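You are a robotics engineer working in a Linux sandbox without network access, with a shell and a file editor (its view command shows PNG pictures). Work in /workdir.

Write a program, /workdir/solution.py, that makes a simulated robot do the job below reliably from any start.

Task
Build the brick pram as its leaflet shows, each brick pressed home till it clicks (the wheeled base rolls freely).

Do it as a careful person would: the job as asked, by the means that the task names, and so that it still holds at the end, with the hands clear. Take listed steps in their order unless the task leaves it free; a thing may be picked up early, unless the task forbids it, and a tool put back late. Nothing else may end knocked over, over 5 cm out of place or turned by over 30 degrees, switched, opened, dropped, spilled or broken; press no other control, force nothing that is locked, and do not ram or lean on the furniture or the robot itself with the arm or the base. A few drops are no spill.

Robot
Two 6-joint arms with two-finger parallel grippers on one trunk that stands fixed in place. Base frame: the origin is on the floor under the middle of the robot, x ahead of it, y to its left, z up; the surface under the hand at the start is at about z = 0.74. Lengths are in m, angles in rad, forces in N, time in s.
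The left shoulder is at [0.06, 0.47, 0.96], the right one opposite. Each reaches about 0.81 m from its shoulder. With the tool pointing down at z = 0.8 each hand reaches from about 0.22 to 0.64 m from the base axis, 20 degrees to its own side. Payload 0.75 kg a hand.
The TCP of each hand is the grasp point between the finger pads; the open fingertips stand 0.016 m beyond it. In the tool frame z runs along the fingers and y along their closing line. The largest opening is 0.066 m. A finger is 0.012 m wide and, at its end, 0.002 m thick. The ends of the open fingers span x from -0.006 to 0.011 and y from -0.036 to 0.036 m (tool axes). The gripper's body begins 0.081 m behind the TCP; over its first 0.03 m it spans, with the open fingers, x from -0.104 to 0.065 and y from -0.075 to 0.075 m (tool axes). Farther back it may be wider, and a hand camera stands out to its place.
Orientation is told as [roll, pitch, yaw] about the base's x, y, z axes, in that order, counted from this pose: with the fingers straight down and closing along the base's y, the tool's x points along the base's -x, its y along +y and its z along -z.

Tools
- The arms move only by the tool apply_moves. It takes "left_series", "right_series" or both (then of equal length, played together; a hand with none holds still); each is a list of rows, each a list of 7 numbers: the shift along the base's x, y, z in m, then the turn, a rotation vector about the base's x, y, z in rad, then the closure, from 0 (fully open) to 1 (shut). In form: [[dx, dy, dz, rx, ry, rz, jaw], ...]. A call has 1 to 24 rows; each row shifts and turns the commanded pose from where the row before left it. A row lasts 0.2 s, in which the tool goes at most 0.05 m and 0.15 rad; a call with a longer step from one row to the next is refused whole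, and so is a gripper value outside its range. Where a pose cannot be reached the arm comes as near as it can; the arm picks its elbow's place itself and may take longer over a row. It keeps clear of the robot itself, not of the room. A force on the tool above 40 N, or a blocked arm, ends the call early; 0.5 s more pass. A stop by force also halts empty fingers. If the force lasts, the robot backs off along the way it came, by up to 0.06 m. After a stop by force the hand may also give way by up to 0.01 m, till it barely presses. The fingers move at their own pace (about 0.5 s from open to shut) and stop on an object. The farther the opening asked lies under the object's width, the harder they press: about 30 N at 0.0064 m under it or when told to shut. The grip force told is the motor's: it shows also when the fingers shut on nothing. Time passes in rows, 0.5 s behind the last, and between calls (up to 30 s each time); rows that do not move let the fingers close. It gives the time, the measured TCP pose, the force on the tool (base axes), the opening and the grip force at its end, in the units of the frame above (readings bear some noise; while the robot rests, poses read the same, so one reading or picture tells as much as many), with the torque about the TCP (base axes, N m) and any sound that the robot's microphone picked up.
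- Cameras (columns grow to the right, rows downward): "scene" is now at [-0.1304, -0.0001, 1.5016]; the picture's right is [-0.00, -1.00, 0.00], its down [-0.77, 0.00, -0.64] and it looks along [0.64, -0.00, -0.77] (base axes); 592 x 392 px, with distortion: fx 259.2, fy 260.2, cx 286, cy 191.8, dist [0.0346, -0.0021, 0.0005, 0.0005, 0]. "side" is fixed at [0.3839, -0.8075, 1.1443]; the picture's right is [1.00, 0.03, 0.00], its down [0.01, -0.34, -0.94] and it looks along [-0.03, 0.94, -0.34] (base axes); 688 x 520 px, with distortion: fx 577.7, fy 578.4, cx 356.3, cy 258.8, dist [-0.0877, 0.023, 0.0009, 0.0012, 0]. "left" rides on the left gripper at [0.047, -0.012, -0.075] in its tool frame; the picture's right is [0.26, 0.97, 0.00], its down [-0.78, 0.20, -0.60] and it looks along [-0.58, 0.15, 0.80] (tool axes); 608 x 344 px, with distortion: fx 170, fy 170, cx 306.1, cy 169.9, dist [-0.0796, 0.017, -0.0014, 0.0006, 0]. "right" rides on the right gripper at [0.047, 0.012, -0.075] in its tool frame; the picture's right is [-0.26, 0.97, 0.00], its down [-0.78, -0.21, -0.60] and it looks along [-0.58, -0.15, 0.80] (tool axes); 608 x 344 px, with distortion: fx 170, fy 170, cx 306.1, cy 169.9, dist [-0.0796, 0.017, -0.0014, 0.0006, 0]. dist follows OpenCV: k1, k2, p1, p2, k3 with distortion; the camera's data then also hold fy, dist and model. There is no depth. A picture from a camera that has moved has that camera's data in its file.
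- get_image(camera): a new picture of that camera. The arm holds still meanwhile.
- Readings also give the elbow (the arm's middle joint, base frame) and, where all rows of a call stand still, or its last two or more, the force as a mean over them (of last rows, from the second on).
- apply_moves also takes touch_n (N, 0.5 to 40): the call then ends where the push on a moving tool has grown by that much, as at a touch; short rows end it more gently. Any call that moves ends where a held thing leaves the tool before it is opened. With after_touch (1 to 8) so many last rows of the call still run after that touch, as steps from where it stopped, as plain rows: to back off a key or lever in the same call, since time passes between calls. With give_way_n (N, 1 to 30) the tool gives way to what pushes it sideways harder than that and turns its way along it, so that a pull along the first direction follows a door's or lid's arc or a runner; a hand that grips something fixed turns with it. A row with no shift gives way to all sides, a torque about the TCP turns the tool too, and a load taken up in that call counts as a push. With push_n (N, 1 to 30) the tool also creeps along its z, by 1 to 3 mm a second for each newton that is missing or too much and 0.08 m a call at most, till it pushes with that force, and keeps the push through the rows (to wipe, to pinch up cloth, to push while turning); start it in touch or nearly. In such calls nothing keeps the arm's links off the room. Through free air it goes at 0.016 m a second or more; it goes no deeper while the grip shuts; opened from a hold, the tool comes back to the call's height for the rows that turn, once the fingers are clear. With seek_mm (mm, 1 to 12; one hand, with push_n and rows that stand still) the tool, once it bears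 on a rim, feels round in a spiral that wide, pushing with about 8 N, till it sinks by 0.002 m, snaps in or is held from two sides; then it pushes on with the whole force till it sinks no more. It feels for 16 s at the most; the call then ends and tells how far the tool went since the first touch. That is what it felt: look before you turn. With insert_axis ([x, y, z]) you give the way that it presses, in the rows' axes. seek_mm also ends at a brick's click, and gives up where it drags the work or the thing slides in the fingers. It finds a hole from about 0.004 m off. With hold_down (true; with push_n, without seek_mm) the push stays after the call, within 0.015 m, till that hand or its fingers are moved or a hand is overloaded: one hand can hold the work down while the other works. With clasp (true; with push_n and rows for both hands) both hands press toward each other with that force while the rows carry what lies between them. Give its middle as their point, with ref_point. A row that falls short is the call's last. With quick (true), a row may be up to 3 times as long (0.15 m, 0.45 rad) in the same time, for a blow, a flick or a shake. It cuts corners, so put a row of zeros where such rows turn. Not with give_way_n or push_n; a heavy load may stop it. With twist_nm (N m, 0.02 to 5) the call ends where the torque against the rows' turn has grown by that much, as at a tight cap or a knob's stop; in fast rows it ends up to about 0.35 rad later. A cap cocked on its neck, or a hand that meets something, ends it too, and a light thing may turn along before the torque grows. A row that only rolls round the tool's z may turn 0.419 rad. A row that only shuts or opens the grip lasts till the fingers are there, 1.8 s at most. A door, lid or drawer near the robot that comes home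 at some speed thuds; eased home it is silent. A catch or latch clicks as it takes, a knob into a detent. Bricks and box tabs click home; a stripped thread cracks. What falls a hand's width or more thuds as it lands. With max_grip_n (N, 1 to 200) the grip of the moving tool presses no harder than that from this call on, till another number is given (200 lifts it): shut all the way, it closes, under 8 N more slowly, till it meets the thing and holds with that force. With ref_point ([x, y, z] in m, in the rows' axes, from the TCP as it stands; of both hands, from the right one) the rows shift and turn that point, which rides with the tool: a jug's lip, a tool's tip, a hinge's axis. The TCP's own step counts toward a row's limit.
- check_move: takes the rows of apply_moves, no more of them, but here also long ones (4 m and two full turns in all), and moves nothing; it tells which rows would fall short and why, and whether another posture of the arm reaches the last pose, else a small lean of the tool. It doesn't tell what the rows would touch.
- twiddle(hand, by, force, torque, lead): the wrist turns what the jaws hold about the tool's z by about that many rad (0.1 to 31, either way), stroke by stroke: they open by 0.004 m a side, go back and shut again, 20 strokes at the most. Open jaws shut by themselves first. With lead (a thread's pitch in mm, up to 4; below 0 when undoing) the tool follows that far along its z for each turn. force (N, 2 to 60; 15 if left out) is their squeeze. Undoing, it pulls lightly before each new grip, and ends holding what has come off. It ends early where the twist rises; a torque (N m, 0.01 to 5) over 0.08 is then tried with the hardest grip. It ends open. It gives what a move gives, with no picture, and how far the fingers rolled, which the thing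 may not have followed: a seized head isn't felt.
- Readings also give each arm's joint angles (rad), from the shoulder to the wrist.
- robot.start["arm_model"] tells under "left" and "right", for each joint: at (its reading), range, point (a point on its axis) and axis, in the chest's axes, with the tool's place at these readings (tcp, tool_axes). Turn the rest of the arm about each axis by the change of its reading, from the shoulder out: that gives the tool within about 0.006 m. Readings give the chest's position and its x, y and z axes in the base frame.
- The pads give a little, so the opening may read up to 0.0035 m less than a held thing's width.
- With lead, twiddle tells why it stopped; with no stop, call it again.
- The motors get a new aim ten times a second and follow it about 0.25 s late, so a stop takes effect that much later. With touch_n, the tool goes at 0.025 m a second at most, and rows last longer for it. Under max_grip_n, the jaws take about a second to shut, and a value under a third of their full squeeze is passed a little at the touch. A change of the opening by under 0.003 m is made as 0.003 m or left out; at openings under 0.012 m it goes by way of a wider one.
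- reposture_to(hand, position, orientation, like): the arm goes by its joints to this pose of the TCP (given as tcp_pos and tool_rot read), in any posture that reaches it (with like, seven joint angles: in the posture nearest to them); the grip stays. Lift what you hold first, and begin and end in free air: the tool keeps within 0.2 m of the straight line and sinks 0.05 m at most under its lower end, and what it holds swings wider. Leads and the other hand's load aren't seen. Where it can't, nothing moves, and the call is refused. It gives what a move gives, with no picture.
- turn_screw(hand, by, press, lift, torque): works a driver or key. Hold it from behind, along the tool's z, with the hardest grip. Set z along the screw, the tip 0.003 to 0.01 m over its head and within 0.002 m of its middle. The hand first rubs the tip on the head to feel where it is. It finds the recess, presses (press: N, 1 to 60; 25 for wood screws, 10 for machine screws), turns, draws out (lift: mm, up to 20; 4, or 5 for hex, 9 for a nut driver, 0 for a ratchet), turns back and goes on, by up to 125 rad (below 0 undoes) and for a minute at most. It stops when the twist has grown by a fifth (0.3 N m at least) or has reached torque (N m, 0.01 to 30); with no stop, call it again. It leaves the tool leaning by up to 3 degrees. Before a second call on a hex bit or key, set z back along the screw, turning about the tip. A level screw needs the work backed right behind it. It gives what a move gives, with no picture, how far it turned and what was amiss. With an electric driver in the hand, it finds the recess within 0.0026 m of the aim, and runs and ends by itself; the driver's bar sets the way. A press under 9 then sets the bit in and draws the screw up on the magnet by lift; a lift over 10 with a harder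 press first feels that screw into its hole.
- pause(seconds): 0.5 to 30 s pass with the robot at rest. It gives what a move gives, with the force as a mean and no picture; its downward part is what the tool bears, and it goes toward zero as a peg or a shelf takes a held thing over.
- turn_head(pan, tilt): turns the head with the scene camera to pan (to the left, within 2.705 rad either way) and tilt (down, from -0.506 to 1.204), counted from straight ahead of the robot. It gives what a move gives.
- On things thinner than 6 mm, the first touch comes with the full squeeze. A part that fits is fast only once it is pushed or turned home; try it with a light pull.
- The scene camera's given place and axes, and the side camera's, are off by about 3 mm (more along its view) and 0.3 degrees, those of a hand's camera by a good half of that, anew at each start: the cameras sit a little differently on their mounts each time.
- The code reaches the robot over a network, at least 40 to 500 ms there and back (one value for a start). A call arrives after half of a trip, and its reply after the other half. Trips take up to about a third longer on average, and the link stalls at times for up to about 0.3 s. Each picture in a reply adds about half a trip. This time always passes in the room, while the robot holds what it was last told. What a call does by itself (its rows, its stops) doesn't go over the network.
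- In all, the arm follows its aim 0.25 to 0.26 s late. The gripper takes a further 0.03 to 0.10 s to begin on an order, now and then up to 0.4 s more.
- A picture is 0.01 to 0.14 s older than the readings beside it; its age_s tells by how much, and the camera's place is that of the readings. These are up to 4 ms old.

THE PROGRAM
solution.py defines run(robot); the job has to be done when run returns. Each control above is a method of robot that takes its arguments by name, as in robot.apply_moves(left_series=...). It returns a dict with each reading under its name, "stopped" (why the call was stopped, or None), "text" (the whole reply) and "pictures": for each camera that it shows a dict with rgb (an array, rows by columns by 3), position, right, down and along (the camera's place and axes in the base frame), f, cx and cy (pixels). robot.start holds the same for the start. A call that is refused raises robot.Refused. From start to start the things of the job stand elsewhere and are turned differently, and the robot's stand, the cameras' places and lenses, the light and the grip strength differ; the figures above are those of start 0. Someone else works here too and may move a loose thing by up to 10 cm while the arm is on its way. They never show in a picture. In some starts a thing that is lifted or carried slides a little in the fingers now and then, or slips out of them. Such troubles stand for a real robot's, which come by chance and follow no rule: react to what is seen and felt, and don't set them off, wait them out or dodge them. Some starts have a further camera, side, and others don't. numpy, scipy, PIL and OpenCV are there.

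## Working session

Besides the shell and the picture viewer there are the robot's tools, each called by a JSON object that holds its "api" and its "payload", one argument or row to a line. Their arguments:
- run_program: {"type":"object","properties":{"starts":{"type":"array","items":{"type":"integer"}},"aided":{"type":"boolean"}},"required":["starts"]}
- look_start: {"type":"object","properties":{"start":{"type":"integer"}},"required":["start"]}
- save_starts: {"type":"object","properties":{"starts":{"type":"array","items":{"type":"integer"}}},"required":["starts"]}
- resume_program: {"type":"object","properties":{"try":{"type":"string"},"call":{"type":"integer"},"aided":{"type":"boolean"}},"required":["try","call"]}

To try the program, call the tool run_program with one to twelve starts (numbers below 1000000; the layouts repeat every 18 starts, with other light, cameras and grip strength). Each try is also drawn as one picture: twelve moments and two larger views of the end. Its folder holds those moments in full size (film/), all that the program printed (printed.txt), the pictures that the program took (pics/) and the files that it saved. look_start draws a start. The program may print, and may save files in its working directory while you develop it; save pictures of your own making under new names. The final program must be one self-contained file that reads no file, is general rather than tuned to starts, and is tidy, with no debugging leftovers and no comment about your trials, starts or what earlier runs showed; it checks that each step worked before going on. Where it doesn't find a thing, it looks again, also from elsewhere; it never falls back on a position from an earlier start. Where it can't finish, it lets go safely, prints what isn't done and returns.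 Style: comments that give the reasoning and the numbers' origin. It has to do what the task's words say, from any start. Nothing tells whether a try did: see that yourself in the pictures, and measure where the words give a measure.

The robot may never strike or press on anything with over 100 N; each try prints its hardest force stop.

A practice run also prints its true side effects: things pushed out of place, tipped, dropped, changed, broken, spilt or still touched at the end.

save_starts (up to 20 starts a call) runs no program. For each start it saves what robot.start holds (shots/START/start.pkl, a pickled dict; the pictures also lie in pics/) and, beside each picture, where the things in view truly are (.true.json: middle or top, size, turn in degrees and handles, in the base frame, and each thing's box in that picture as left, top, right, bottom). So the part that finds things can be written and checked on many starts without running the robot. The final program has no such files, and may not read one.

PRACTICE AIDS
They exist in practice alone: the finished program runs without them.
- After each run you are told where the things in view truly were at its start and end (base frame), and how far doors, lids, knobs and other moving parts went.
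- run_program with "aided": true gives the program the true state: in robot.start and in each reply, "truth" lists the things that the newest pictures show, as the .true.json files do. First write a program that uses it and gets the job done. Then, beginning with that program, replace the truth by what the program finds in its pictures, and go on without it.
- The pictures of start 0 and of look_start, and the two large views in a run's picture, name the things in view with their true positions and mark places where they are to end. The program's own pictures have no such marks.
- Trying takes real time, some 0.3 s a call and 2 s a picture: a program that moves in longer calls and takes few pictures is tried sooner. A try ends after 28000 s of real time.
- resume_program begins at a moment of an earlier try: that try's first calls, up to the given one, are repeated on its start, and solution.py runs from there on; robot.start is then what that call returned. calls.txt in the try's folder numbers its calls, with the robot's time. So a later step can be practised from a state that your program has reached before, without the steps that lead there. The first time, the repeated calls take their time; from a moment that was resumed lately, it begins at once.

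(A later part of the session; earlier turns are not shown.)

```bash
cd /workdir && cat src/a_head.py src/b_shapes.py
```

```text
"""Builds the brick pram of the leaflet, brick by brick, in the leaflet's order.

For each brick the scene camera surveys the table, an arm and a grip are chosen that suit both
the brick and its place, and the hand camera guides the pick and the setting down.  The arms are
too soft to be trusted to a millimetre, so all fine work goes by the pose of the held brick
against the pram, both measured in one picture.  Then the brick is pressed till it clicks.

Units are m, rad and N.  Poses are 4 x 4 matrices, small changes of pose are 6-vectors (shift,
rotation vector).
"""
import itertools
from collections import namedtuple

import cv2
import numpy as np
from scipy.ndimage import gaussian_filter1d
from scipy.optimize import linear_sum_assignment
from scipy.spatial import ConvexHull, KDTree
from scipy.spatial.transform import Rotation

MM = 0.001
DEG = np.pi / 180
X, Y, Z = np.eye(3)


class Setback(Exception):
    """A step did not work out; the robot tidies up, looks again and plans anew."""


# ---------------------------------------------------------------------------------------------
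# Poses
# ---------------------------------------------------------------------------------------------

def turn(vector):
    return cv2.Rodrigues(np.asarray(vector, float))[0]


def rotvec(R):
    return Rotation.from_matrix(R).as_rotvec()


def pose(R=np.eye(3), p=(0, 0, 0)):
    T = np.eye(4)
    T[:3, :3], T[:3, 3] = R, p
    return T


def inverse(T):
    return pose(T[:3, :3].T, -T[:3, :3].T @ T[:3, 3])


def apply(T, points):
    return points @ T[:3, :3].T + T[:3, 3]


def nudged(T, change):
    """T after a change that is given in its own axes."""
    return T @ pose(turn(change[3:]), change[:3])


def offset(A, B):
    """The change that takes A to B, in A's axes."""
    D = inverse(A) @ B
    return np.r_[D[:3, 3], rotvec(D[:3, :3])]


def moved(T, shift=(0, 0, 0), yaw=0.0):
    """T shifted along the base's axes and turned about the vertical through its origin."""
    return pose(turn(Z * yaw) @ T[:3, :3], T[:3, 3] + shift)


def levelled(T):
    return pose(turn(np.cross(T[:3, 2], Z)) @ T[:3, :3], T[:3, 3])


def spread(shift, angle):
    return np.array([shift] * 3 + [angle] * 3)


def unit(v):
    return v / np.linalg.norm(v)


def ramp(value, low, high):
    return np.clip((value - low) / (high - low), 0, 1)


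# ---------------------------------------------------------------------------------------------
# The bricks and the leaflet.  All sizes were measured on the set, in close pictures.
# A brick's frame lies in the middle of its underside, x across it and y along it.  The pram's
# frame lies in the middle of the base's deck, x from the hood to the handle.
# ---------------------------------------------------------------------------------------------

PITCH, BRICK, PLATE = 16 * MM, 19.2 * MM, 6.4 * MM
SEAM = 0.26 * MM                        # a brick's side stands this far inside the stud grid
STUD_RADIUS, STUD_BORE, STUD_HEIGHT = 4.69 * MM, 2.56 * MM, 4.13 * MM
ROUND_RADIUS, SLOPE_LIP = 7.62 * MM, 6.2 * MM
DECK_HEIGHT, DECK_THICKNESS = 32 * MM, 9.96 * MM
WHEEL_AT = np.array([32.9, 33.9, -17.9]) * MM       # middle of a wheel's inner face
WHEEL_RADIUS, WHEEL_WIDTH = 13.7 * MM, 12.2 * MM

Kind = namedtuple("Kind", "name colour across along height form")
BASE = Kind("wheeled base", "dark", 6, 4, DECK_THICKNESS, "base")
WHITE_2X4 = Kind("white 2x4", "white", 2, 4, BRICK, "box")
BLUE_2X4 = Kind("blue 2x4", "blue", 2, 4, BRICK, "box")
PINK_PLATE = Kind("pink 2x2 plate", "pink", 2, 2, PLATE, "box")
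WHITE_2X2 = Kind("white 2x2", "white", 2, 2, BRICK, "box")
BLUE_1X4 = Kind("blue 1x4", "blue", 1, 4, BRICK, "box")
RED_2X4 = Kind("red 2x4", "red", 2, 4, BRICK, "box")
RED_SLOPE = Kind("red slope", "red", 2, 4, BRICK, "slope")
YELLOW_ROUND = Kind("yellow round", "yellow", 1, 1, BRICK, "round")
YELLOW_1X4 = Kind("yellow 1x4", "yellow", 1, 4, BRICK, "box")
BLACK_PLATE = Kind("black 1x4 plate", "dark", 1, 4, PLATE, "box")


class Slot:
    """A brick's place on the pram.

    row, column: of its middle, in studs from the hood's right corner; layer: bricks under it.
    closing: the pram's axis along which the fingers close, so that they miss the neighbours.
    berth: the side (x, y) to keep to on the way down, away from those neighbours.
    """

    def __init__(self, step, kind, row, column, layer, yaw, closing, berth=(0, 0)):
        self.step, self.kind, self.closing, self.berth = step, kind, closing, np.array(berth)
        self.studs = kind.across * kind.along
        self.pose = pose(turn(Z * yaw * DEG),
                         ((row - 2.5) * PITCH, (column - 1.5) * PITCH, layer * BRICK))

    def __str__(self):
        return f"{self.kind.name} of step {self.step}"


# The leaflet; its step 1 is the bare base.  Within a step the order is such that no brick goes
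# down between two others, and the slots of one line may be filled in either order.  The handle
# stands outside the axle: fingers that close along x keep the pram from tipping under it.
LEAFLET = [
    [Slot(2, WHITE_2X4, 2.5, 1.5, 0, 0, X)],
    [Slot(2, BLUE_2X4, 0.5, 1.5, 0, 0, Y, (-1, 0)), Slot(2, BLUE_2X4, 4.5, 1.5, 0, 0, Y, (1, 0))],
    [Slot(3, PINK_PLATE, 4.5, 1.5, 1, 0, Y)],
    [Slot(3, WHITE_2X2, 2.5, 1.5, 1, 0, Y, (-1, 0))],
    [Slot(4, BLUE_1X4, 3.5, 0, 1, 90, X, (0, -1)), Slot(4, BLUE_1X4, 3.5, 3, 1, 90, X, (0, 1))],
    [Slot(5, RED_2X4, 0.5, 1.5, 1, 0, Y, (-1, 0))],
    [Slot(6, RED_2X4, 0.5, 1.5, 2, 0, Y)],
    [Slot(7, RED_SLOPE, 0.5, 1.5, 3, 180, Y)],
    [Slot(8, YELLOW_ROUND, 5, 0, 2, 0, X), Slot(8, YELLOW_ROUND, 5, 3, 2, 0, X)],
    [Slot(9, YELLOW_1X4, 5, 1.5, 3, 0, X)],
    [Slot(10, BLACK_PLATE, 5, 1.5, 4, 0, X)],
]

LINE, STUD_RIM, STUD_HOLE, CURVE = range(4)         # sorts of edge


def half_size(kind):
    if kind.form == "round":
        return np.array([ROUND_RADIUS, ROUND_RADIUS, kind.height / 2])
    return np.array([kind.across * PITCH / 2 - SEAM, kind.along * PITCH / 2 - SEAM,
                     kind.height / 2])


class Shape:
    """Bricks as prisms and cylinders: their edges, what they hide and the room they take."""

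    def __init__(self, parts=()):
        self.lines = []         # (end, end)
        self.prisms = []        # the planes of each, pointing outward
        self.cylinders = []     # (foot, axis, radius, length, is a stud)
        self.patches = []       # (colour, corners) of each convex piece
        studs = [stud for kind, T in parts for stud in self._add(kind, T)]
        if studs:
            feet, axes = np.array(studs).transpose(1, 0, 2)
            bare = self.distance(feet + axes * STUD_HEIGHT / 2) > 0
            self.cylinders += [(foot, axis, STUD_RADIUS, STUD_HEIGHT, True)
                               for foot, axis in zip(feet[bare], axes[bare])]

    def _add(self, kind, T):
        """Adds a part's body and gives its studs."""
        a, b, _ = half_size(kind)
        h = kind.height
        if kind.form == "base":
            for side in itertools.product((-1, 1), (-1, 1), (1,)):
                self._add_cylinder(kind.colour, apply(T, WHEEL_AT * side), T[:3, 1] * side[1],
                                   WHEEL_RADIUS, WHEEL_WIDTH)
            T = T @ pose(p=-Z * h)
        if kind.form == "round":
            self._add_cylinder(kind.colour, T[:3, 3], T[:3, 2], a, h)
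        else:
            top = [(a, SLOPE_LIP), (0, h)] if kind.form == "slope" else [(a, h)]
            profile = [(-a, 0), (a, 0), *top, (-a, h)]
            near, far = (apply(T, np.array([(x, y, z) for x, z in profile])) for y in (-b, b))
            for i in range(len(profile)):
                self.lines += [(near[i - 1], near[i]), (far[i - 1], far[i]), (near[i], far[i])]
            corners = np.vstack([near, far])
            self.prisms.append(np.unique(ConvexHull(corners).equations.round(7), axis=0))
            self.patches.append((kind.colour, corners))
        rows = np.arange(1 if kind.form == "slope" else kind.across) - (kind.across - 1) / 2
        columns = np.arange(kind.along) - (kind.along - 1) / 2
        return [(apply(T, np.array([i * PITCH, j * PITCH, h])), T[:3, 2])
                for i in rows for j in columns]

    def _add_cylinder(self, colour, foot, axis, radius, length):
        self.cylinders.append((foot, axis, radius, length, False))
        u = unit(np.cross(axis, X + 2 * Y + 3 * Z))
        angles = np.arange(12)[:, None] * 30 * DEG
        rim = foot + radius * (np.cos(angles) * u + np.sin(angles) * np.cross(axis, u))
        self.patches.append((colour, np.vstack([rim, rim + axis * length])))

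    def _cylinder_arrays(self):
        return [np.array([c[i] for c in self.cylinders]) for i in range(4)]

    def corners(self):
        return np.vstack([corners for _, corners in self.patches])

    def distance(self, points):
        """How far each point is outside the shape at least; below 0 inside."""
        gaps = [(points @ planes[:, :3].T + planes[:, 3]).max(1) for planes in self.prisms]
        if self.cylinders:
            foot, axis, radius, length = self._cylinder_arrays()
            arm = points[:, None] - foot
            along = (arm * axis).sum(2)
            across = np.sqrt(np.maximum((arm * arm).sum(2) - along ** 2, 0))
            gaps.append(np.maximum(across - radius, np.maximum(-along, along - length)).min(1))
        return np.min(gaps, axis=0)

    def hides(self, eye, points, margin=0.0):
        """Which points the shape covers, grown by margin.  It counts as a hair smaller, to spare
        its own edges."""
        hair, start = 0.05 * MM - margin, 0.3 * MM
        ray = eye - points
        ray /= np.linalg.norm(ray, axis=1)[:, None]
        hidden = np.zeros(len(points), bool)
        for planes in self.prisms:
            slope = ray @ planes[:, :3].T + 1e-9
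            t = -(points @ planes[:, :3].T + planes[:, 3] + hair) / slope
            enter = np.maximum(np.where(slope < 0, t, -1).max(1), start)
            hidden |= np.where(slope > 0, t, 1).min(1) > enter
        if self.cylinders:
            foot, axis, radius, length = self._cylinder_arrays()
            arm = points[:, None] - foot
            along, slope = (arm * axis).sum(2), ray @ axis.T + 1e-9
            a = 1 - slope ** 2 + 1e-8
            b = np.einsum("nkj,nj->nk", arm, ray) - along * slope
            c = (arm * arm).sum(2) - along ** 2 - (radius - hair - 0.05 * MM) ** 2
            root = np.sqrt(np.maximum(b * b - a * c, 0))
            ends = np.sort([(hair - along) / slope, (length - hair - along) / slope], axis=0)
            enter = np.maximum(np.maximum((-b - root) / a, ends[0]), start)
            hidden |= (np.minimum((-b + root) / a, ends[1]) > enter).any(1)
        return hidden

    def edges(self, eye, spacing):
        """Points on the edges seen from eye: place, tangent, number of their stretch, sort."""
        pieces = []

        def add(points, tangents, sort, per_stretch):
            n = len(points)
            first = pieces[-1][2][-1] + 1 if pieces else 0
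            stretch = first + np.arange(n) * max(1, round(n / per_stretch)) // n
            pieces.append((points, np.broadcast_to(tangents, (n, 3)), stretch, np.full(n, sort)))

        def add_line(a, b, sort):
            n = max(1, int(np.linalg.norm(b - a) / spacing) - 1)
            add(a + (b - a) * np.arange(1, n + 1)[:, None] / (n + 1), unit(b - a), sort, 6)

        def add_ring(middle, u, v, radius, sort, per_stretch):
            n = max(10, int(2 * np.pi * radius / spacing))
            angles = (np.arange(n)[:, None] + 0.5) * 2 * np.pi / n
            cos, sin = np.cos(angles), np.sin(angles)
            add(middle + radius * (cos * u + sin * v), cos * v - sin * u, sort, per_stretch)

        for a, b in self.lines:
            add_line(a, b, LINE)
        for foot, axis, radius, length, is_stud in self.cylinders:
            sideways = eye - foot - axis * (axis @ (eye - foot))
            u, ratio = unit(sideways), radius / np.linalg.norm(sideways)
            v, top = np.cross(axis, u), foot + axis * length
            if is_stud:
                add_ring(top, u, v, radius, STUD_RIM, 99)
                add_ring(top, u, v, STUD_BORE, STUD_HOLE, 99)
                continue
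            add_ring(foot, u, v, radius, CURVE, 4)
            add_ring(top, u, v, radius, CURVE, 4)
            for side in (-1, 1) if ratio < 1 else ():
                flank = radius * (u * ratio + side * v * np.sqrt(1 - ratio ** 2))
                add_line(foot + flank, top + flank, CURVE)
        points, tangents, stretches, sorts = map(np.concatenate, zip(*pieces))
        seen = ~self.hides(eye, points)
        return points[seen], tangents[seen], stretches[seen], sorts[seen]


SHAPES = {slot.kind: Shape([(slot.kind, np.eye(4))]) for line in LEAFLET for slot in line}


def pram_shape(slots):
    return Shape([(BASE, np.eye(4))] + [(slot.kind, slot.pose) for slot in slots])


def symmetries(kind):
    """The turns about its z after which a brick looks the same (a round one: some of them)."""
    count = {"slope": 1, "round": 12}.get(kind.form, 4 if kind.across == kind.along else 2)
    return [pose(turn(Z * 2 * np.pi * i / count)) for i in range(count)]


def rests(kind):
    """The ways a brick can lie, the upright one first, with its middle over the origin."""
    turns = [0 * X, -90 * Y, 180 * X]
    if kind.form != "round" and kind.along > kind.across:
        turns += [90 * X, -90 * X] if kind.form == "slope" else [90 * X]
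    poses = []
    for vector in turns:
        R = turn(vector * DEG)
        on_studs = STUD_HEIGHT if R[2, 2] < -0.5 else 0
        height = np.abs(R[2]) @ half_size(kind) + on_studs
        poses.append(pose(R, Z * height - R[:, 2] * kind.height / 2))
    return poses


# ---------------------------------------------------------------------------------------------
# The gripper, in the tool's frame.  The task gives the body's size; the fingers were measured
# in the hand cameras' pictures at several openings.
# ---------------------------------------------------------------------------------------------

FULL_OPENING = 66 * MM
TIP = np.array([3.5, 0, 15.7]) * MM     # midway between the fingertips
TIP_HALF_WIDTH, TIP_THICKNESS = 4.8 * MM, 2.2 * MM
TOOL_DOWN = np.diag([-1.0, 1.0, -1.0])  # the tool's axes at roll = pitch = yaw = 0


def finger_section(opening, side, height):
    """The corners of a finger, which is a wedge, at a height over its tip: the camera's side
    inside and outside, then the far side inside and outside."""
    inner, outer = opening / 2 + 0.1 * height, opening / 2 + TIP_THICKNESS + 0.42 * height
    near, far = TIP[0] + TIP_HALF_WIDTH + 0.2 * height, TIP[0] - TIP_HALF_WIDTH - 0.36 * height
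    return np.array([(x, side * y, TIP[2] - height) for x in (near, far) for y in (inner, outer)])


def finger_knuckle(opening, side):
    """The corners of the bulge at the finger's root, next to the camera."""
    return np.array([(x * MM, side * (opening / 2 + y * MM), z * MM) for y in (3.5, 27)
                     for x, z in ((19, -40), (28, -44), (33, -52), (33, -64), (-28, -58))])


def finger_outline(opening):
    """The three edges of each fingertip that stand out against the table."""
    shape = Shape()
    for side in (-1, 1):
        tip, up = finger_section(opening, side, 0), finger_section(opening, side, 27 * MM)
        shape.lines += [(tip[0], tip[2]), (tip[1], up[1]), (tip[2], up[2])]
    return shape


def gripper_points(opening):
    points = []
    for side, height in itertools.product((-1, 1), (0, 3, 6, 10, 15, 21, 28, 36, 46, 58, 72)):
        corners = finger_section(opening, side, height * MM)
        points += [corners[:2] + t * (corners[2:] - corners[:2]) for t in (0, 0.25, 0.5, 0.75, 1)]
    for xs, z in (((-45, -20, 0, 20, 45, 65), -81), ((-104, -85, -65), -109)):
        points.append(np.array([(x, y, z) for x in xs for y in range(-75, 76, 25)]) * MM)
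    return np.vstack(points)
```

```bash
cd /workdir && cat src/e_arm.py src/f_hand.py
```

```text
# ---------------------------------------------------------------------------------------------
# The arms.  Each joint is a spring with friction: it stays put while its aim is within a band
# round it, and trails the aim by the band's edge when it moves.  So the program thinks in joint
# angles, adds the edge for each joint's direction, and moves as few joints as it can.
# ---------------------------------------------------------------------------------------------

JOINTS = [0, 1, 3, 4, 5, 6]     # the readings list a third joint, which these arms don't have
WAIST, SHOULDER, ELBOW = range(3)       # the shoulder's angle rises as the hand goes down
# Measured on the arms, for waist, shoulder, elbow, forearm, wrist and roll: aim less angle while
# the angle rises and while it falls, the scatter of a small step, and the stiffness in N m / rad.
TRAIL = np.array([[3, -5, 1, 2, 4, 3], [-3, -46, -10, -2, -3, -3]]) * 1e-3
SCATTER = np.array([0.8, 2, 1.2, 1.2, 1.5, 1.5]) * 1e-3
STIFFNESS = np.array([250, 255, 250, 110, 110, 110])
WRIST_TO_TCP = 0.2
JOINT_SETS = np.array(list(itertools.product((False, True), repeat=6))[1:])


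def band(angles):
    """TRAIL holds with the elbow at 1.35 rad; a folded arm weighs less on its shoulder."""
    return TRAIL + np.outer([0.0043, 0.0145], np.eye(6)[SHOULDER]) * (angles[ELBOW] - 1.35)


class Kinematics:
    def __init__(self, start, side):
        model, chest = start["arm_model"][side], np.array(start["chest position"])
        self.zero, self.limits, self.points, axes = (
            np.array(model[key])[JOINTS] for key in ("at", "range", "point", "axis"))
        self.points += chest
        self.axes = axes / np.linalg.norm(axes, axis=1)[:, None]
        u, _, v = np.linalg.svd(np.array(model["tool_axes"]).T)
        self.tool = pose(u @ v, model["tcp"] + chest)

    def forward(self, angles):
        """The tool's pose and its Jacobian."""
        T, axes, points = np.eye(4), [], []
        for axis, point, angle in zip(self.axes, self.points, angles - self.zero):
            axes.append(T[:3, :3] @ axis)
            points.append(apply(T, point))
            R = turn(axis * angle)
            T = T @ pose(R, point - R @ point)
        T = T @ self.tool
        return T, np.vstack([np.cross(axes, T[:3, 3] - points).T, np.transpose(axes)])

    def wrist(self, T):
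        """From the shoulder to the wrist, with the tool at T."""
        return T[:3, 3] - WRIST_TO_TCP * T[:3, 2] - self.points[SHOULDER]

    def solve(self, T, near=None):
        """The joint angles for the tool at T, or None."""
        if near is None:
            (x, y, _), (x0, y0, _) = self.wrist(T), self.wrist(self.tool)
            waist = self.zero[0] + self.axes[0, 2] * (np.arctan2(y, x) - np.arctan2(y0, x0))
            near = np.array([waist, 0.2, 1.3, 0, 1.3, 0])   # elbow up, hand down
            here, jacobian = self.forward(near)
            near[5] = rotvec(T[:3, :3] @ here[:3, :3].T) @ jacobian[3:, 5]
        angles = near.copy()
        for _ in range(40):
            here, jacobian = self.forward(angles)
            miss = np.r_[T[:3, 3] - here[:3, 3], rotvec(T[:3, :3] @ here[:3, :3].T)]
            if np.abs(miss).max() < 1e-6:
                angles[5] = (angles[5] + np.pi) % (2 * np.pi) - np.pi
                inside = (angles > self.limits[:, 0] + 0.06) & (angles < self.limits[:, 1] - 0.06)
                return angles if inside.all() else None
            step = np.linalg.solve(jacobian.T @ jacobian + 1e-6 * np.eye(6), jacobian.T @ miss)
            angles += step * min(1, 0.3 / np.abs(step).max())
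        return None


class Arm:
    """An arm's motion.  Its poses are the survey's: the readings, corrected by lean and bias."""

    def __init__(self, robot, side):
        self.robot, self.side = robot, side
        self.kinematics = Kinematics(robot.start, side)
        self.lean, self.bias = np.eye(3), np.zeros(3)
        self.learnt = np.zeros((2, 6))      # what the bands' edges have turned out to differ by
        self.closure, self.clicks, self.parked = 0.0, 0, False
        self._take(robot.start)
        self.aim = self.angles.copy()

    def _take(self, reply):
        """The TCP's place is told finely and the angles coarsely, so both are merged."""
        def reading(name):
            return np.array(reply[f"{self.side}_{name}"])

        angles = reading("joint angles")[JOINTS]
        T, jacobian = self.kinematics.forward(angles)
        R = Rotation.from_euler("xyz", reading("tool_rot")).as_matrix() @ TOOL_DOWN
        miss = np.r_[reading("tcp_pos") - T[:3, 3], rotvec(R @ T[:3, :3].T)]
        weighted = jacobian.T * spread(15, 1) ** 2
        self.angles = angles + np.linalg.solve(weighted @ jacobian + np.eye(6), weighted @ miss)
        self.read_pose, self.jacobian = self.kinematics.forward(self.angles)
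        self.width, self.force = float(reading("width")), np.linalg.norm(reading("ft_force"))

    def call(self, name, **arguments):
        try:
            reply = getattr(self.robot, name)(**arguments)
        except self.robot.Refused as refusal:
            raise Setback(f"the robot refused: {refusal}") from None
        self.clicks += "click" in str(reply.get("heard"))
        return reply

    @property
    def tool(self):
        return pose(self.lean @ self.read_pose[:3, :3], self.read_pose[:3, 3] + self.bias)

    def as_read(self, T):
        return pose(self.lean.T @ T[:3, :3], T[:3, 3] - self.bias)

    def stretch(self, T):
        return np.linalg.norm(self.kinematics.wrist(self.as_read(T)))

    def solve(self, T, near=None):
        angles = self.kinematics.solve(self.as_read(T), near)
        if angles is None:
            raise Setback(f"the {self.side} arm does not reach there")
        return angles

    def send(self, aims, pace=0.04, rest=0):
        """Takes the commanded pose through the joint aims, by pace a row at most.  Gives why the
        robot stopped it, or None."""
        rows, T = [], self.kinematics.forward(self.aim)[0]
        for aim in aims:
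            goal = self.kinematics.forward(aim)[0]
            shift, rotation = goal[:3, 3] - T[:3, 3], rotvec(goal[:3, :3] @ T[:3, :3].T)
            count = int(max(np.linalg.norm(shift) / pace, np.linalg.norm(rotation) / 0.14)) + 1
            rows += [[*(shift / count).tolist(), *(rotation / count).tolist(), self.closure]] * count
            T = goal
        rows += [[0] * 6 + [self.closure]] * rest
        self.aim, self.parked = aims[-1].copy(), False
        for first in range(0, len(rows), 24):
            reply = self.call("apply_moves", **{f"{self.side}_series": rows[first:first + 24]})
            self._take(reply)
            if reply["stopped"]:
                self.aim = self.angles.copy()   # a stop puts the command where the tool is
                return reply["stopped"]
        return None

    def follow(self, path, pace=0.04):
        """Takes the joints through the angles of the path; one that need not move keeps its aim."""
        aims, aim, angles = [], self.aim, self.angles
        for goal in path:
            edge = np.where(goal > angles, *(band(goal) + self.learnt))
            aim, angles = np.where(goal == angles, aim, goal + edge), goal
            aims.append(aim)
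        stopped = self.send(aims, pace)
        if stopped:
            raise Setback(f"the {self.side} arm was stopped: {stopped}")

    def step(self, change):
        """A small step of the joints.  What it falls short by goes into the bands' edges."""
        start = self.angles
        self.follow([start + change], pace=0.012)
        gone = self.angles - start
        gain = np.where(gone * np.sign(change) > 0.001, 0.6, 0.3) * (change != 0)
        edge = (change < 0).astype(int), np.arange(6)
        self.learnt[edge] += gain * np.clip(change - gone, -0.006, 0.006)
        self.learnt = np.clip(self.learnt, -0.007, 0.007)

    def urge(self, joint, amount):
        """Moves one joint's aim on, slowly, whether or not the joint can follow."""
        stopped = self.send([self.aim + amount * np.eye(6)[joint]], pace=0.001)
        if stopped:
            raise Setback(f"the {self.side} arm was stopped: {stopped}")

    def travel(self, *goals, pace=0.04):
        """Goes straight from goal to goal.  The hand turns on the way as the joints would turn
        it, so the roll never runs into its stop."""
        path, angles = [], self.angles
        for goal in goals:
            end = self.solve(goal)
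            here, there = (self.kinematics.forward(a)[0][:3, 3] for a in (angles, end))
            count = int(max(np.linalg.norm(there - here) / 0.04,
                            np.abs(end - angles).max() / 0.25)) + 1
            for t in np.arange(1, count) / count:
                between = angles + t * (end - angles)
                T = pose(self.kinematics.forward(between)[0][:3, :3], here + t * (there - here))
                straight = self.kinematics.solve(T, between)
                path.append(between if straight is None else straight)
            path.append(end)
            angles = end
        self.follow(path, pace)

    def rise(self, height):
        """Goes straight up, or as nearly so as the arm's length allows."""
        inward = -unit(self.kinematics.wrist(self.read_pose) * (1, 1, 0))
        for share in (0, 0.1, 0.3, 0.6):
            goal = moved(self.tool, (Z + share * inward) * height)
            if self.stretch(goal) < 0.597:
                break
        self.travel(goal, pace=0.02)

    def open_to(self, opening):
        self.closure = float(np.clip(1 - opening / FULL_OPENING, 0, 1))
        self.send([self.aim], rest=3)

    def load(self):
        """How hard the tool presses down, by the shoulder's spring."""
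        strain = (self.aim - self.angles - band(self.angles)[0])[SHOULDER]
        return STIFFNESS[SHOULDER] * strain / -self.jacobian[2, SHOULDER]

    def bear(self, force, steps):
        """Urges the shoulder down till the tool bears on something with about that force."""
        for _ in range(steps):
            if self.load() < force:
                self.urge(SHOULDER, 0.004)

    def slack_aim(self, shoulder_edge):
        """The aim that leaves the joints at ease, but for the shoulder, which is about to move."""
        edges = band(self.angles)
        return self.angles + np.where(np.arange(6) == SHOULDER, edges[shoulder_edge], edges.mean(0))

    def push(self, start, force, pace=0.003):
        """Presses down along the line through the read pose start.  Each joint's aim is moved by
        just what the force bends it, so that the tool does not wander sideways."""
        miss = np.r_[(start[:3, 3] - self.read_pose[:3, 3]) * (1, 1, 0),
                     rotvec(start[:3, :3] @ self.read_pose[:3, :3].T)]
        aim = self.slack_aim(0) + np.linalg.solve(self.jacobian, miss) \
            - self.jacobian[2] * force / STIFFNESS
        return self.send([aim], pace, rest=3)       # a click is heard only during a call

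    def ease(self):
        """Takes the load off without moving."""
        self.send([self.slack_aim(1) + 0.004 * np.eye(6)[SHOULDER]], pace=0.012)

    def park(self):
        """Straight ahead of its shoulder and high up, the arm hides nothing from the scene
        camera.  reposture_to also sets the command outright, so small errors don't add up."""
        goal = pose(TOOL_DOWN, self.kinematics.points[SHOULDER] + (0.3, 0, 0.1))
        angles = self.kinematics.solve(goal)
        if self.tool[2, 3] < CLEAR_Z:
            self.rise(CLEAR_Z - self.tool[2, 3])
        self.travel(pose(self.lean @ goal[:3, :3], goal[:3, 3] + self.bias))
        self._take(self.call("reposture_to", hand=self.side, position=goal[:3, 3].tolist(),
                             orientation=[0, 0, 0], like=np.insert(angles, 2, 0).tolist()))
        self.aim, self.parked = angles, True
        self.learnt /= 2


# ---------------------------------------------------------------------------------------------
# A hand with its camera
# ---------------------------------------------------------------------------------------------

# The left camera's place and axes (right, down, along) in the tool's frame, as the task gives
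# them; the right one is its mirror image.
LEFT_MOUNT = pose(np.array([[0.2559, -0.7756, -0.5770], [0.9667, 0.2052, 0.1529],
                            [-0.0002, -0.5969, 0.8023]]), (0.0471, -0.0125, -0.076))
RIGHT_MOUNT = np.diag([1, -1, 1, 1]) @ LEFT_MOUNT @ np.diag([-1, 1, 1, 1])


class Hand(Arm):
    def __init__(self, robot, side):
        super().__init__(robot, side)
        self.nominal_mount = self.mount = LEFT_MOUNT if side == "left" else RIGHT_MOUNT
        self.mount_errors = []
        self.board_colour = None
        self.held = None        # the pose of the thing in the fingers, in the tool's frame
        self.docked = False     # that thing is on the pram's studs and may cling to them

    def look(self):
        view = View(self.call("get_image", camera=self.side)["pictures"][self.side])
        if self.width > 0.064 and self.held is None and len(self.mount_errors) < 7:
            self._calibrate(view)
        view.pose = self.tool @ self.mount
        for side in (-1, 1):
            wedge = np.vstack([finger_section(self.width, side, h) for h in (0, 62 * MM)])
            for corners in (wedge, finger_knuckle(self.width, side)):
                fill_hull(view.blind, view.project(self.tool, corners), 1)
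        view.blind = grown(view.blind, 3)
        colour = view.board_colour()
        self.board_colour = self.board_colour if colour is None else colour
        if self.board_colour is None:
            raise Setback(f"the {self.side} camera does not see the board")
        view.sort_colours(self.board_colour)
        return view

    def _calibrate(self, view):
        """The camera sits some millimetres off its given place.  The open fingertips show by how
        much; the median keeps out a picture with something dark behind them."""
        view.pose = self.nominal_mount
        tool = locate(view, finger_outline(self.width), np.eye(4), spread(2.6 * MM, 0.2 * DEG))
        self.mount_errors.append(offset(np.eye(4), tool))
        self.mount = inverse(nudged(np.eye(4), np.median(self.mount_errors, axis=0))) \
            @ self.nominal_mount

    def register(self, seen, expected, level=True, axes=(1, 1, 1)):
        """Corrects the arm's readings by a thing that was seen elsewhere than expected, and
        gives the thing's pose after that.  The hand truly leans by up to 6 degrees, so a thing
        that is known to lie level tells where down is.  The readings' place is good to a
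        centimetre or so; what is left over is the thing's own."""
        R = turn(np.cross(seen[:3, :3] @ expected[2, :3], Z) * level)
        if np.linalg.norm(rotvec(R @ self.lean)) > 11 * DEG:
            raise Setback("it does not lie level")
        tool = pose(R, seen[:3, 3] - R @ seen[:3, 3]) @ self.tool
        self.lean = R @ self.lean
        bias = tool[:3, 3] - self.read_pose[:3, 3]
        self.bias = np.clip(bias + (expected[:3, 3] - seen[:3, 3]) * axes, -0.025, 0.025)
        return pose(R @ seen[:3, :3], seen[:3, 3] + self.bias - bias)

    def track(self, view, shape, T, level=True):
        """Finds again a thing that was seen in the last picture and may have moved sideways."""
        return self.register(locate(view, shape, T, spread(2.5 * MM, 2 * DEG)), T, level, Z)

    def response(self, goal, carried):
        """How the frame carried (given in the tool's) moves with each joint, in goal's axes."""
        arm = self.tool[:3, :3] @ carried[:3, 3]
        shift = self.jacobian[:3] + np.cross(self.jacobian[3:].T, arm).T
        return np.vstack([goal[:3, :3].T @ shift, goal[:3, :3].T @ self.jacobian[3:]])

    def miss(self, goal, carried, drop=0.0):
        """By how much the frame carried would miss goal after sinking by drop.  Only the
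        shoulder moves for that, which is exact but follows an arc."""
        miss, response = offset(goal, self.tool @ carried), self.response(goal, carried)
        if drop:
            arc = np.eye(6)
            arc[:2, 2] = -response[:2, SHOULDER] / response[2, SHOULDER]
            miss, response = arc @ miss - np.r_[Z * drop, 0, 0, 0], arc @ response
        return miss, response

    def trim(self, miss, response, tolerance):
        """One step against the miss, with the set of joints that promises to leave least of it:
        each joint that moves adds its own scatter."""
        miss, response = miss / tolerance, response / tolerance[:, None]
        best, least = None, np.inf
        for joints in JOINT_SETS:
            change = np.zeros(6)
            change[joints] = -np.linalg.lstsq(response[:, joints], miss, rcond=None)[0]
            left = np.sum((miss + response @ change) ** 2) \
                + 0.5 * np.sum((response * SCATTER)[:, joints] ** 2)
            if left < least:
                best, least = change, left
        self.step(best)

    def line_up(self, sight, drop, tolerance, rounds):
        """Trims till the miss is within the tolerance.  sight(again) gives the goal and the frame
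        carried, from a new picture if again."""
        for count in range(rounds + 1):
            miss, response = self.miss(*sight(count > 0), drop)
            if (np.abs(miss) < tolerance).all():
                return True
            if count < rounds:
                self.trim(miss, response, tolerance)
        return False

    def sink(self, goal, carried, depth):
        """Lowers the frame carried along goal's z with the shoulder alone."""
        change = np.zeros(6)
        change[SHOULDER] = -depth / self.response(goal, carried)[2, SHOULDER]
        self.follow([self.angles + change], pace=0.004)
```

```bash
cd /workdir && cat src/h_skills.py
```

```text
# ---------------------------------------------------------------------------------------------
# Picking up and putting down
# ---------------------------------------------------------------------------------------------

CARRY_HEIGHT = 0.04     # over the loose bricks, yet so low that one that slips stays near


def tolerance(x, y, z, *angles):
    """From millimetres and degrees."""
    return np.r_[np.array([x, y, z]) * MM, np.array(angles) * DEG]


def find_again(view, shapes, T):
    """The pose of a known thing, with one of these shapes, within a few centimetres of T."""
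    fits = []
    for shape in shapes:
        for guess in (spot(view, shape, T, np.arange(-15, 16, 5) * DEG, 0.035).pose, T):
            seen = locate(view, shape, guess, spread(6 * MM, 4 * DEG))
            fits.append((support(view, shape, seen), seen))
    found, seen = max(fits, key=lambda fit: (fit[0] - 0.3).sum())
    if found.mean() < 0.4:
        raise Setback("it is not where it was")
    return seen


def identify(view, item, kinds, level, slant):
    """From afar, bricks of one colour look alike and a fallen one like an upright one.  From
    close by, the colour suggests what lies there and the edges decide, as gloss can wash a
    colour out.  Gives the kind, its pose as seen and the level pose that it was sought from."""
    foot, guesses = pose(p=(*item.middle()[:2], level)), []
    for kind in dict.fromkeys(kinds):
        for rest in rests(kind):
            span = 360 // len(symmetries(kind)) if abs(rest[2, 2]) > 0.9 else 360
            for first in range(0, span, 90):
                yaws = np.arange(first, min(span, first + 90), 15) * DEG
                guesses.append((kind, spot(view, SHAPES[kind], foot @ rest, yaws, 0.03)))
    least = max(0.6 * max(sighting.score for _, sighting in guesses), 20)
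    guesses = [(kind, spot(view, SHAPES[kind], sighting.pose, np.arange(-9, 10, 3) * DEG, 0.006).pose)
               for kind, sighting in guesses if sighting.score > least] + [(item.kind, item.pose)]
    fits = []
    for kind, guess in guesses:
        seen = locate(view, SHAPES[kind], guess, spread(6 * MM, slant))
        found, colour = support(view, SHAPES[kind], seen), spot(view, SHAPES[kind], seen, [0], MM)
        if found.mean() > 0.6 and colour.fill > -0.4:
            likely = 1 if guess[2, 2] > 0.9 else 0.4       # few bricks have fallen over
            fits.append((likely * (found - 0.6).sum() + 0.02 * colour.score, kind, seen, guess))
    return max(fits, key=lambda fit: fit[0])[1:] if fits else None


class Approach:
    """Guides the empty hand to the planned grip on a thing."""

    def __init__(self, table, plan, shape, T):
        self.table, self.hand, self.grip = table, plan.hand, plan.grip
        self.shape, self.pose = shape, T
        # A brick on the board's edge or loose on the pram may lie aslant, and then tells nothing
        # of where down is.
        sides = [table.inside_board(corner) for corner in apply(T, shape.corners())]
        self.level = (min(sides) > 3 * MM or max(sides) < -3 * MM) and plan.item is not table.rider
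        # A level frame between the fingertips: x toward the camera, y along the closing line.
        self.tips = pose(turn(Y * -self.grip.tilt) @ np.diag([1, -1, -1]), TIP)

    def goal(self, height=0.0):
        return self.pose @ self.grip.tool @ self.tips @ pose(p=Z * height)

    def go(self, height, pace=0.012):
        self.hand.travel(self.goal(height) @ inverse(self.tips), pace=pace)

    def sight(self, height, again=True):
        if again:
            view = self.hand.look()
            self.pose = self.hand.track(view, self.shape, self.pose, self.level)
            if support(view, self.shape, self.pose).mean() < 0.4:
                raise Setback("it is no longer where it was")
        return self.goal(height), self.tips

    def come_near(self):
        """Goes to 3 cm over the thing."""
        hand = self.hand
        if hand.closure:
            hand.open_to(FULL_OPENING)
        near = self.goal(self.grip.entry + 0.03) @ inverse(self.tips)
        path = [moved(near, Z * 0.05), near]
        if hand.stretch(path[0]) > 0.595:
            path[0][:3, 3] -= 0.03 * unit(hand.kinematics.wrist(near) * (1, 1, 0))
        hand.travel(*path)

    def settle(self):
        """Goes to just over the studs."""
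        above = self.grip.entry + STUD_HEIGHT + 4 * MM
        for _ in range(5):
            self.go(above)
            miss, _ = self.hand.miss(*self.sight(above))
            if (np.abs(miss) < tolerance(3, 2.2, 3, 2.5, 3, 3)).all():
                return
        raise Setback("the hand does not settle over it")


class Pickup(Approach):
    """Takes a loose brick or the pram."""

    def __init__(self, table, plan):
        self.item, self.is_pram = plan.item, plan.item is table.pram
        thing = (table.pram, table.pram_pose) if self.is_pram else (plan.item.shape, plan.item.pose)
        super().__init__(table, plan, *thing)

    def run(self):
        hand, grip = self.hand, self.grip
        self.come_near()
        view = hand.look()
        if self.is_pram or self.item.inspected:
            seen = find_again(view, [self.shape], self.pose)
        else:
            seen = self.inspect(view)
        self.pose = hand.register(seen, self.pose, self.level)
        self.settle()
        if grip.opening < FULL_OPENING:
            hand.open_to(grip.opening)
        else:
            self.thread()
        self.go(0, pace=0.004)
        self.sight(0)
        depth = 0.8 if grip.entry < 6 * MM else 1.3
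        if not hand.line_up(lambda again: self.sight(0, again), 0,
                            tolerance(2, 3, depth, 2.5, 3, 4), 4):
            raise Setback("the fingers do not get down beside it")
        miss, _ = hand.miss(self.goal(), self.tips)
        hand.open_to(0)
        if abs(hand.width + MM - grip.width) > 3 * MM:      # the pads give by about 1 mm
            raise Setback("the fingers did not close on it")
        # The pads have centred it and set it square to their closing line.
        hand.held = nudged(self.tips, -miss * (1, 0, 1, 0, 1, 0)) @ inverse(self.tips) \
            @ inverse(grip.tool)
        hand.rise(CARRY_HEIGHT + BOARD_Z - self.table.level(self.pose[:3, 3]))
        self.table.rider = None if self.item is self.table.rider else self.table.rider

    def inspect(self, view):
        """Looks whether the brick is what and where the survey took it to be.  Gives its pose."""
        item = self.item
        kinds = [slot.kind for slot in self.table.missing() if slot.kind.colour == item.kind.colour]
        fit = identify(view, item, kinds, self.table.level(item.middle()),
                       (4 if self.level else 7) * DEG)
        if fit is None:
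            self.table.phantoms.append(item)
            raise Setback("it is not where it was")
        kind, seen, resting = fit
        seen, resting = min(((seen @ same, resting @ same) for same in symmetries(kind)),
                            key=lambda pair: -np.trace(pair[0][:3, :3].T @ item.pose[:3, :3]))
        as_planned = kind == item.kind and np.linalg.norm(offset(item.pose, seen)[3:]) < 30 * DEG
        found = Item(kind, resting, inspected=True)
        found.pose = moved(resting, (item.middle() - found.middle()) * (1, 1, 0))
        self.table.items[self.table.items.index(item)] = self.item = found
        if not as_planned:
            raise Setback(f"from close by it is a {kind.name} that lies otherwise")
        self.pose = found.pose
        return seen

    def thread(self):
        """Across four studs the open fingers have only 1.2 mm to spare on each side."""
        inside, drop = self.grip.entry - 2 * MM, 5 * MM
        for _ in range(6):
            self.hand.line_up(lambda again: self.sight(inside, again), drop,
                              tolerance(2, 0.5, 1.6, 1.2, 2.5, 1.8), 6)
            miss, _ = self.hand.miss(self.goal(inside), self.tips)
            self.hand.sink(self.goal(), self.tips, miss[2] + 1.5 * MM)
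            miss, _ = self.hand.miss(*self.sight(inside))
            if miss[2] < 0.8 * MM and abs(miss[1]) < 1.8 * MM:
                return
            self.go(inside + drop)
            self.sight(inside)
        raise Setback("the fingers do not get over its ends")


def check_hold(hand, grip):
    if hand.width < grip.width - 4 * MM:
        hand.held = None
        raise Setback("it slipped out of the fingers")


def let_go(hand, opening):
    hand.ease()
    hand.open_to(opening)
    hand.held, hand.docked = None, False
    hand.rise(0.03)


def put_down(hand, grip, goal):
    """Sets the held thing on the board, by feel, as its height there is known only roughly."""
    tool = goal @ inverse(hand.held)
    here = hand.tool
    height = max(here[2, 3], tool[2, 3] + CARRY_HEIGHT)
    hand.travel(moved(here, Z * (height - here[2, 3])), moved(tool, Z * (height - tool[2, 3])),
                pace=0.025)
    hand.travel(moved(tool, Z * 10 * MM), pace=0.012)
    for _ in range(8):
        check_hold(hand, grip)
        hand.travel(moved(hand.tool, Z * -4 * MM), pace=0.003)
        if hand.load() > 4:
            break
    let_go(hand, grip.opening)


# ---------------------------------------------------------------------------------------------
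# Fitting a brick
# ---------------------------------------------------------------------------------------------

# Studs enter a brick only within about 0.45 mm of the right place; it then drops by 0.9 mm.
CATCH, DROP = 0.45 * MM, 0.9 * MM
# The camera's error in the brick's place along the pram is 0.4 mm or so, anew for each grip.
ERRORS = np.linspace(-1.5, 1.5, 61) * MM
LIKELIHOODS = np.exp(-0.5 * (ERRORS / (0.45 * MM)) ** 2)


def catches(error):
    """The chance that the studs catch a brick that is so far off."""
    return 0.8 * np.exp(-(error / CATCH) ** 4)


class Fitting:
    """Takes the held brick to its slot and presses it home."""

    def __init__(self, table, plan):
        self.table, self.hand, self.grip, self.slot = table, plan.hand, plan.grip, plan.slot
        self.shape = SHAPES[plan.slot.kind]
        self.pram_pose = table.pram_pose
        # Turns the brick's frame so that it has the pram's axes when the brick is in place.
        self.square = pose(plan.goal[:3, :3].T @ table.pram_pose[:3, :3])
        self.likelihoods = LIKELIHOODS.copy()
        self.clicks = plan.hand.clicks

    def seat(self, height=0.0, aside=(0, 0)):
        return self.pram_pose @ pose(p=self.slot.pose[:3, 3] + (*aside, height))

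    def carried(self):
        return self.hand.held @ self.square

    def gap(self):
        return offset(self.seat(), self.hand.tool @ self.carried())

    def clicked(self):
        return self.hand.clicks > self.clicks

    def see_brick(self, view, sigma):
        hand = self.hand
        check_hold(hand, self.grip)
        view.screens = [(self.table.pram, self.pram_pose, 0)]
        seen = locate(view, self.shape, hand.tool @ hand.held, sigma)
        hand.held = inverse(hand.tool) @ seen
        view.screens = [(self.shape, seen, 0.7 * MM)]
        return seen

    def look(self, touching=False):
        """Measures brick and pram.  A pram that is touched need not stand level."""
        hand, pram = self.hand, self.table.pram
        view = hand.look()
        self.see_brick(view, spread(1.5 * MM, 1.5 * DEG))
        self.pram_pose = locate(view, pram, self.pram_pose, spread(2.5 * MM, 2 * DEG))
        if support(view, pram, self.pram_pose).mean() < 0.6:
            self.pram_pose = find_again(view, [pram], self.pram_pose)
        level = levelled(self.pram_pose)
        level[2, 3] = BOARD_Z + DECK_HEIGHT
        if not touching:
            self.pram_pose = hand.register(self.pram_pose, level, axes=Z)
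        self.table.pram_pose = level

    def run(self):
        self.table.doubtful = self.slot
        self.come_near()
        self.come_down()
        for _ in range(12):
            if not self.line_up():
                continue
            self.touch()
            if self.slide() and self.press():
                return self.leave()
            if not self.lift():
                self.touch()
                self.press()
                return self.leave()
        raise Setback("the brick does not go onto its studs")

    def come_near(self):
        """Carries the brick low as far as it can, then over the pram, and finds that."""
        hand, pram = self.hand, self.table.pram
        self.see_brick(hand.look(), spread(2.6 * MM, 3 * DEG))
        height = max(pram.corners()[:, 2].max() - self.slot.pose[2, 3], 0) + 24 * MM
        over = self.seat(height) @ inverse(self.carried())
        away = (hand.tool[:3, 3] - over[:3, 3]) * (1, 1, 0)
        path = [moved(over, unit(away) * min(0.1, np.linalg.norm(away))), over]
        if np.linalg.norm(away) > 0.18:
            path.insert(0, moved(over, unit(away) * 0.16 + Z * (hand.tool[2, 3] - over[2, 3])))
        hand.travel(*path, pace=0.03)
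        view = hand.look()
        seen = self.see_brick(view, spread(2.6 * MM, 3 * DEG))
        view.blind = np.maximum(view.blind, view.silhouette(self.shape, seen))
        self.pram_pose = hand.register(find_again(view, [pram], self.pram_pose), self.pram_pose)

    def come_down(self):
        """To just over the neighbours, then past them to just over the studs."""
        berth = self.slot.berth
        for height, aside, limit in ((BRICK + 10 * MM if berth.any() else 15 * MM, 3 * MM, 2),
                                     (9 * MM, 1.5 * MM, 2)):
            for _ in range(5):
                goal = self.seat(height, berth * aside)
                self.hand.travel(goal @ inverse(self.carried()), pace=0.008)
                self.look()
                miss = self.gap() - np.r_[berth * aside, height, 0, 0, 0]
                if (np.abs(miss) < tolerance(limit, limit, 3, 2, 2, 3)).all():
                    break
            else:
                raise Setback("the brick does not settle over its place")

    def side(self):
        """The side of its place on which the brick is set down, away from any neighbour."""
        return np.sign(self.slot.pose[1, 3]) or 1

    def waist(self):
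        """How the brick moves over the pram as the waist turns."""
        return self.hand.response(self.seat(), self.carried())[:, WAIST]

    def line_up(self):
        """Along x the brick has to be right before it touches, since the pram then rolls along
        with it; the aim is the place with the best chance after the tries so far."""
        ahead = ERRORS[np.argmax(catches(ERRORS[:, None] - ERRORS) @ self.likelihoods)]
        aside = np.array([ahead, self.side() * 1.3 * MM, STUD_HEIGHT, 0, 0, 0])
        aside[5] = aside[1] * self.waist()[5] / self.waist()[1]

        def sight(again):
            if again:
                self.look()
            return nudged(self.seat(), aside), self.carried()

        # A turn may put the outermost studs off by 0.2 mm sideways and by 0.35 mm in height.
        span = np.abs(self.slot.pose[:2, :2] @ (half_size(self.slot.kind)[:2] - 7.5 * MM))
        limits = tolerance(0.25, 0.55, 1.5, 1.2, 1.2, 30)
        limits[3:] = np.minimum(limits[3:], MM * np.r_[0.35 / span[::-1], 0.2 / span.max()])
        return self.hand.line_up(sight, 2.8 * MM, limits, 6)

    def touch(self):
        """Lowers the brick till it bears with about 3 N."""
        hand = self.hand
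        hand.docked = True
        hand.sink(self.seat(), self.carried(), max(0, self.gap()[2] - STUD_HEIGHT) + 2 * MM)
        hand.bear(2.5, 6)
        self.look(touching=True)

    def slide(self):
        """Slides the brick across the studs, which the waist does at a constant height.  Gives
        whether it dropped in or stuck there."""
        hand, side, waist = self.hand, self.side(), self.waist()[1]
        first = self.gap()
        if catches(first[0] - ERRORS) @ self.likelihoods < 0.06 * self.likelihoods.sum():
            return False
        edge = band(hand.angles)[int(side * waist > 0), WAIST]
        slack = (hand.angles - hand.aim)[WAIST] + edge
        for _ in range(5):
            hand.urge(WAIST, slack - np.clip(self.gap()[1] + side * CATCH * 2, -0.002, 0.002) / waist)
            slack = 0
            self.look(touching=True)
            gap = self.gap()
            if abs(gap[1]) < 1.6 * CATCH and gap[2] < first[2] - DROP / 2:
                return True
            if side * gap[1] < -1.6 * CATCH:
                self.likelihoods *= 1 - catches((first[0] + gap[0]) / 2 - ERRORS)
                return False
        return abs(gap[1]) < 2 * CATCH

    def lift(self):
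        """Raises the brick a little.  Gives whether it came free; if the studs have entered, the
        pram comes along."""
        hand, start = self.hand, self.hand.tool[2, 3]
        hand.ease()
        for wanted in (2 * MM, 4 * MM, 6 * MM):
            for _ in range(6):
                if hand.tool[2, 3] < start + wanted:
                    hand.urge(SHOULDER, -0.004)
            self.look(touching=True)
            if self.gap()[2] > STUD_HEIGHT + 1.5 * MM:
                hand.docked = False
                return True
        return False

    def press(self):
        """Presses harder step by step till the click, short of the robot's stop at 40 N.  A stud
        takes up to 4.5 N.  Gives whether the brick went down."""
        hand, start = self.hand, self.hand.read_pose
        for force in range(8, min(42, 14 + 5 * self.slot.studs), 4):
            if hand.push(start, force):
                raise Setback("the robot stopped the press")
            self.look(touching=True)
            if self.clicked() or hand.force > 33 or self.pram_pose[2, 2] < np.cos(3 * DEG):
                break
        return self.clicked() or self.gap()[2] < STUD_HEIGHT / 2

    def leave(self):
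        hand, grip = self.hand, self.grip
        home = self.clicked() and self.gap()[2] < STUD_HEIGHT / 2
        # Beside a plate the fingertips stand between studs and have little room.
        let_go(hand, grip.width + 3.5 * MM if self.slot.kind.height == PLATE else grip.opening)
        if home:
            self.table.fill(self.slot)


class Review(Approach):
    """Looks after a brick that may have been left on the pram without a click.  If it is in its
    slot, the shut fingers press it home from above, where they cannot slip along it."""

    def __init__(self, table, plan):
        self.slot = plan.slot
        super().__init__(table, plan, table.pram_shapes()[1], table.pram_pose)

    def find_brick(self):
        """The brick's pose in its slot's frame, or None if it is not near there."""
        view, shape = self.hand.look(), SHAPES[self.slot.kind]
        self.pose = self.hand.register(find_again(view, self.table.pram_shapes(), self.pose),
                                       self.pose)
        view.pose = self.hand.tool @ self.hand.mount
        view.screens = [(self.table.pram, self.pose, 0)]
        seat = self.pose @ self.slot.pose
        fit = identify(view, Item(self.slot.kind, moved(seat, Z * 2 * MM)), [self.slot.kind],
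                       seat[2, 3] + STUD_HEIGHT, 4 * DEG)
        return fit and inverse(seat) @ fit[1]

    def in_slot(self, brick):
        return brick[2, 2] > np.cos(8 * DEG) and np.linalg.norm(brick[:2, 3]) < 1.5 * MM

    def run(self):
        table = self.table
        self.come_near()
        brick = self.find_brick()
        if brick is not None and self.in_slot(brick):
            clicked = self.press()
            brick = self.find_brick()
            # A click between two calls goes unheard; that brick is flush and stays silent now.
            if brick is not None and brick[2, 3] < STUD_HEIGHT / (2 if clicked else 3):
                return table.fill(self.slot)
        table.doubtful = None
        if brick is not None:
            table.rider = Item(self.slot.kind, self.pose @ self.slot.pose @ brick, inspected=True)

    def press(self):
        """Gives whether the brick clicked.  The last push is quick enough to get past the
        robot's stop at 40 N, and ends at 50 N."""
        hand = self.hand
        hand.open_to(0)
        self.settle()
        hand.line_up(lambda again: self.sight(0, again), 6 * MM, tolerance(1, 1.2, 2, 3, 3, 4), 5)
        hand.sink(self.goal(), self.tips, 4 * MM)
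        hand.bear(3, 8)
        start, clicks = hand.read_pose, hand.clicks
        for force in (10, 17, 24, 30, 50)[:1 + self.slot.studs // 2]:
            if hand.push(start, force, 0.003 if force < 40 else 0.012) or hand.clicks > clicks:
                break
        hand.ease()
        hand.rise(0.03)
        hand.open_to(FULL_OPENING)
        return hand.clicks > clicks
```

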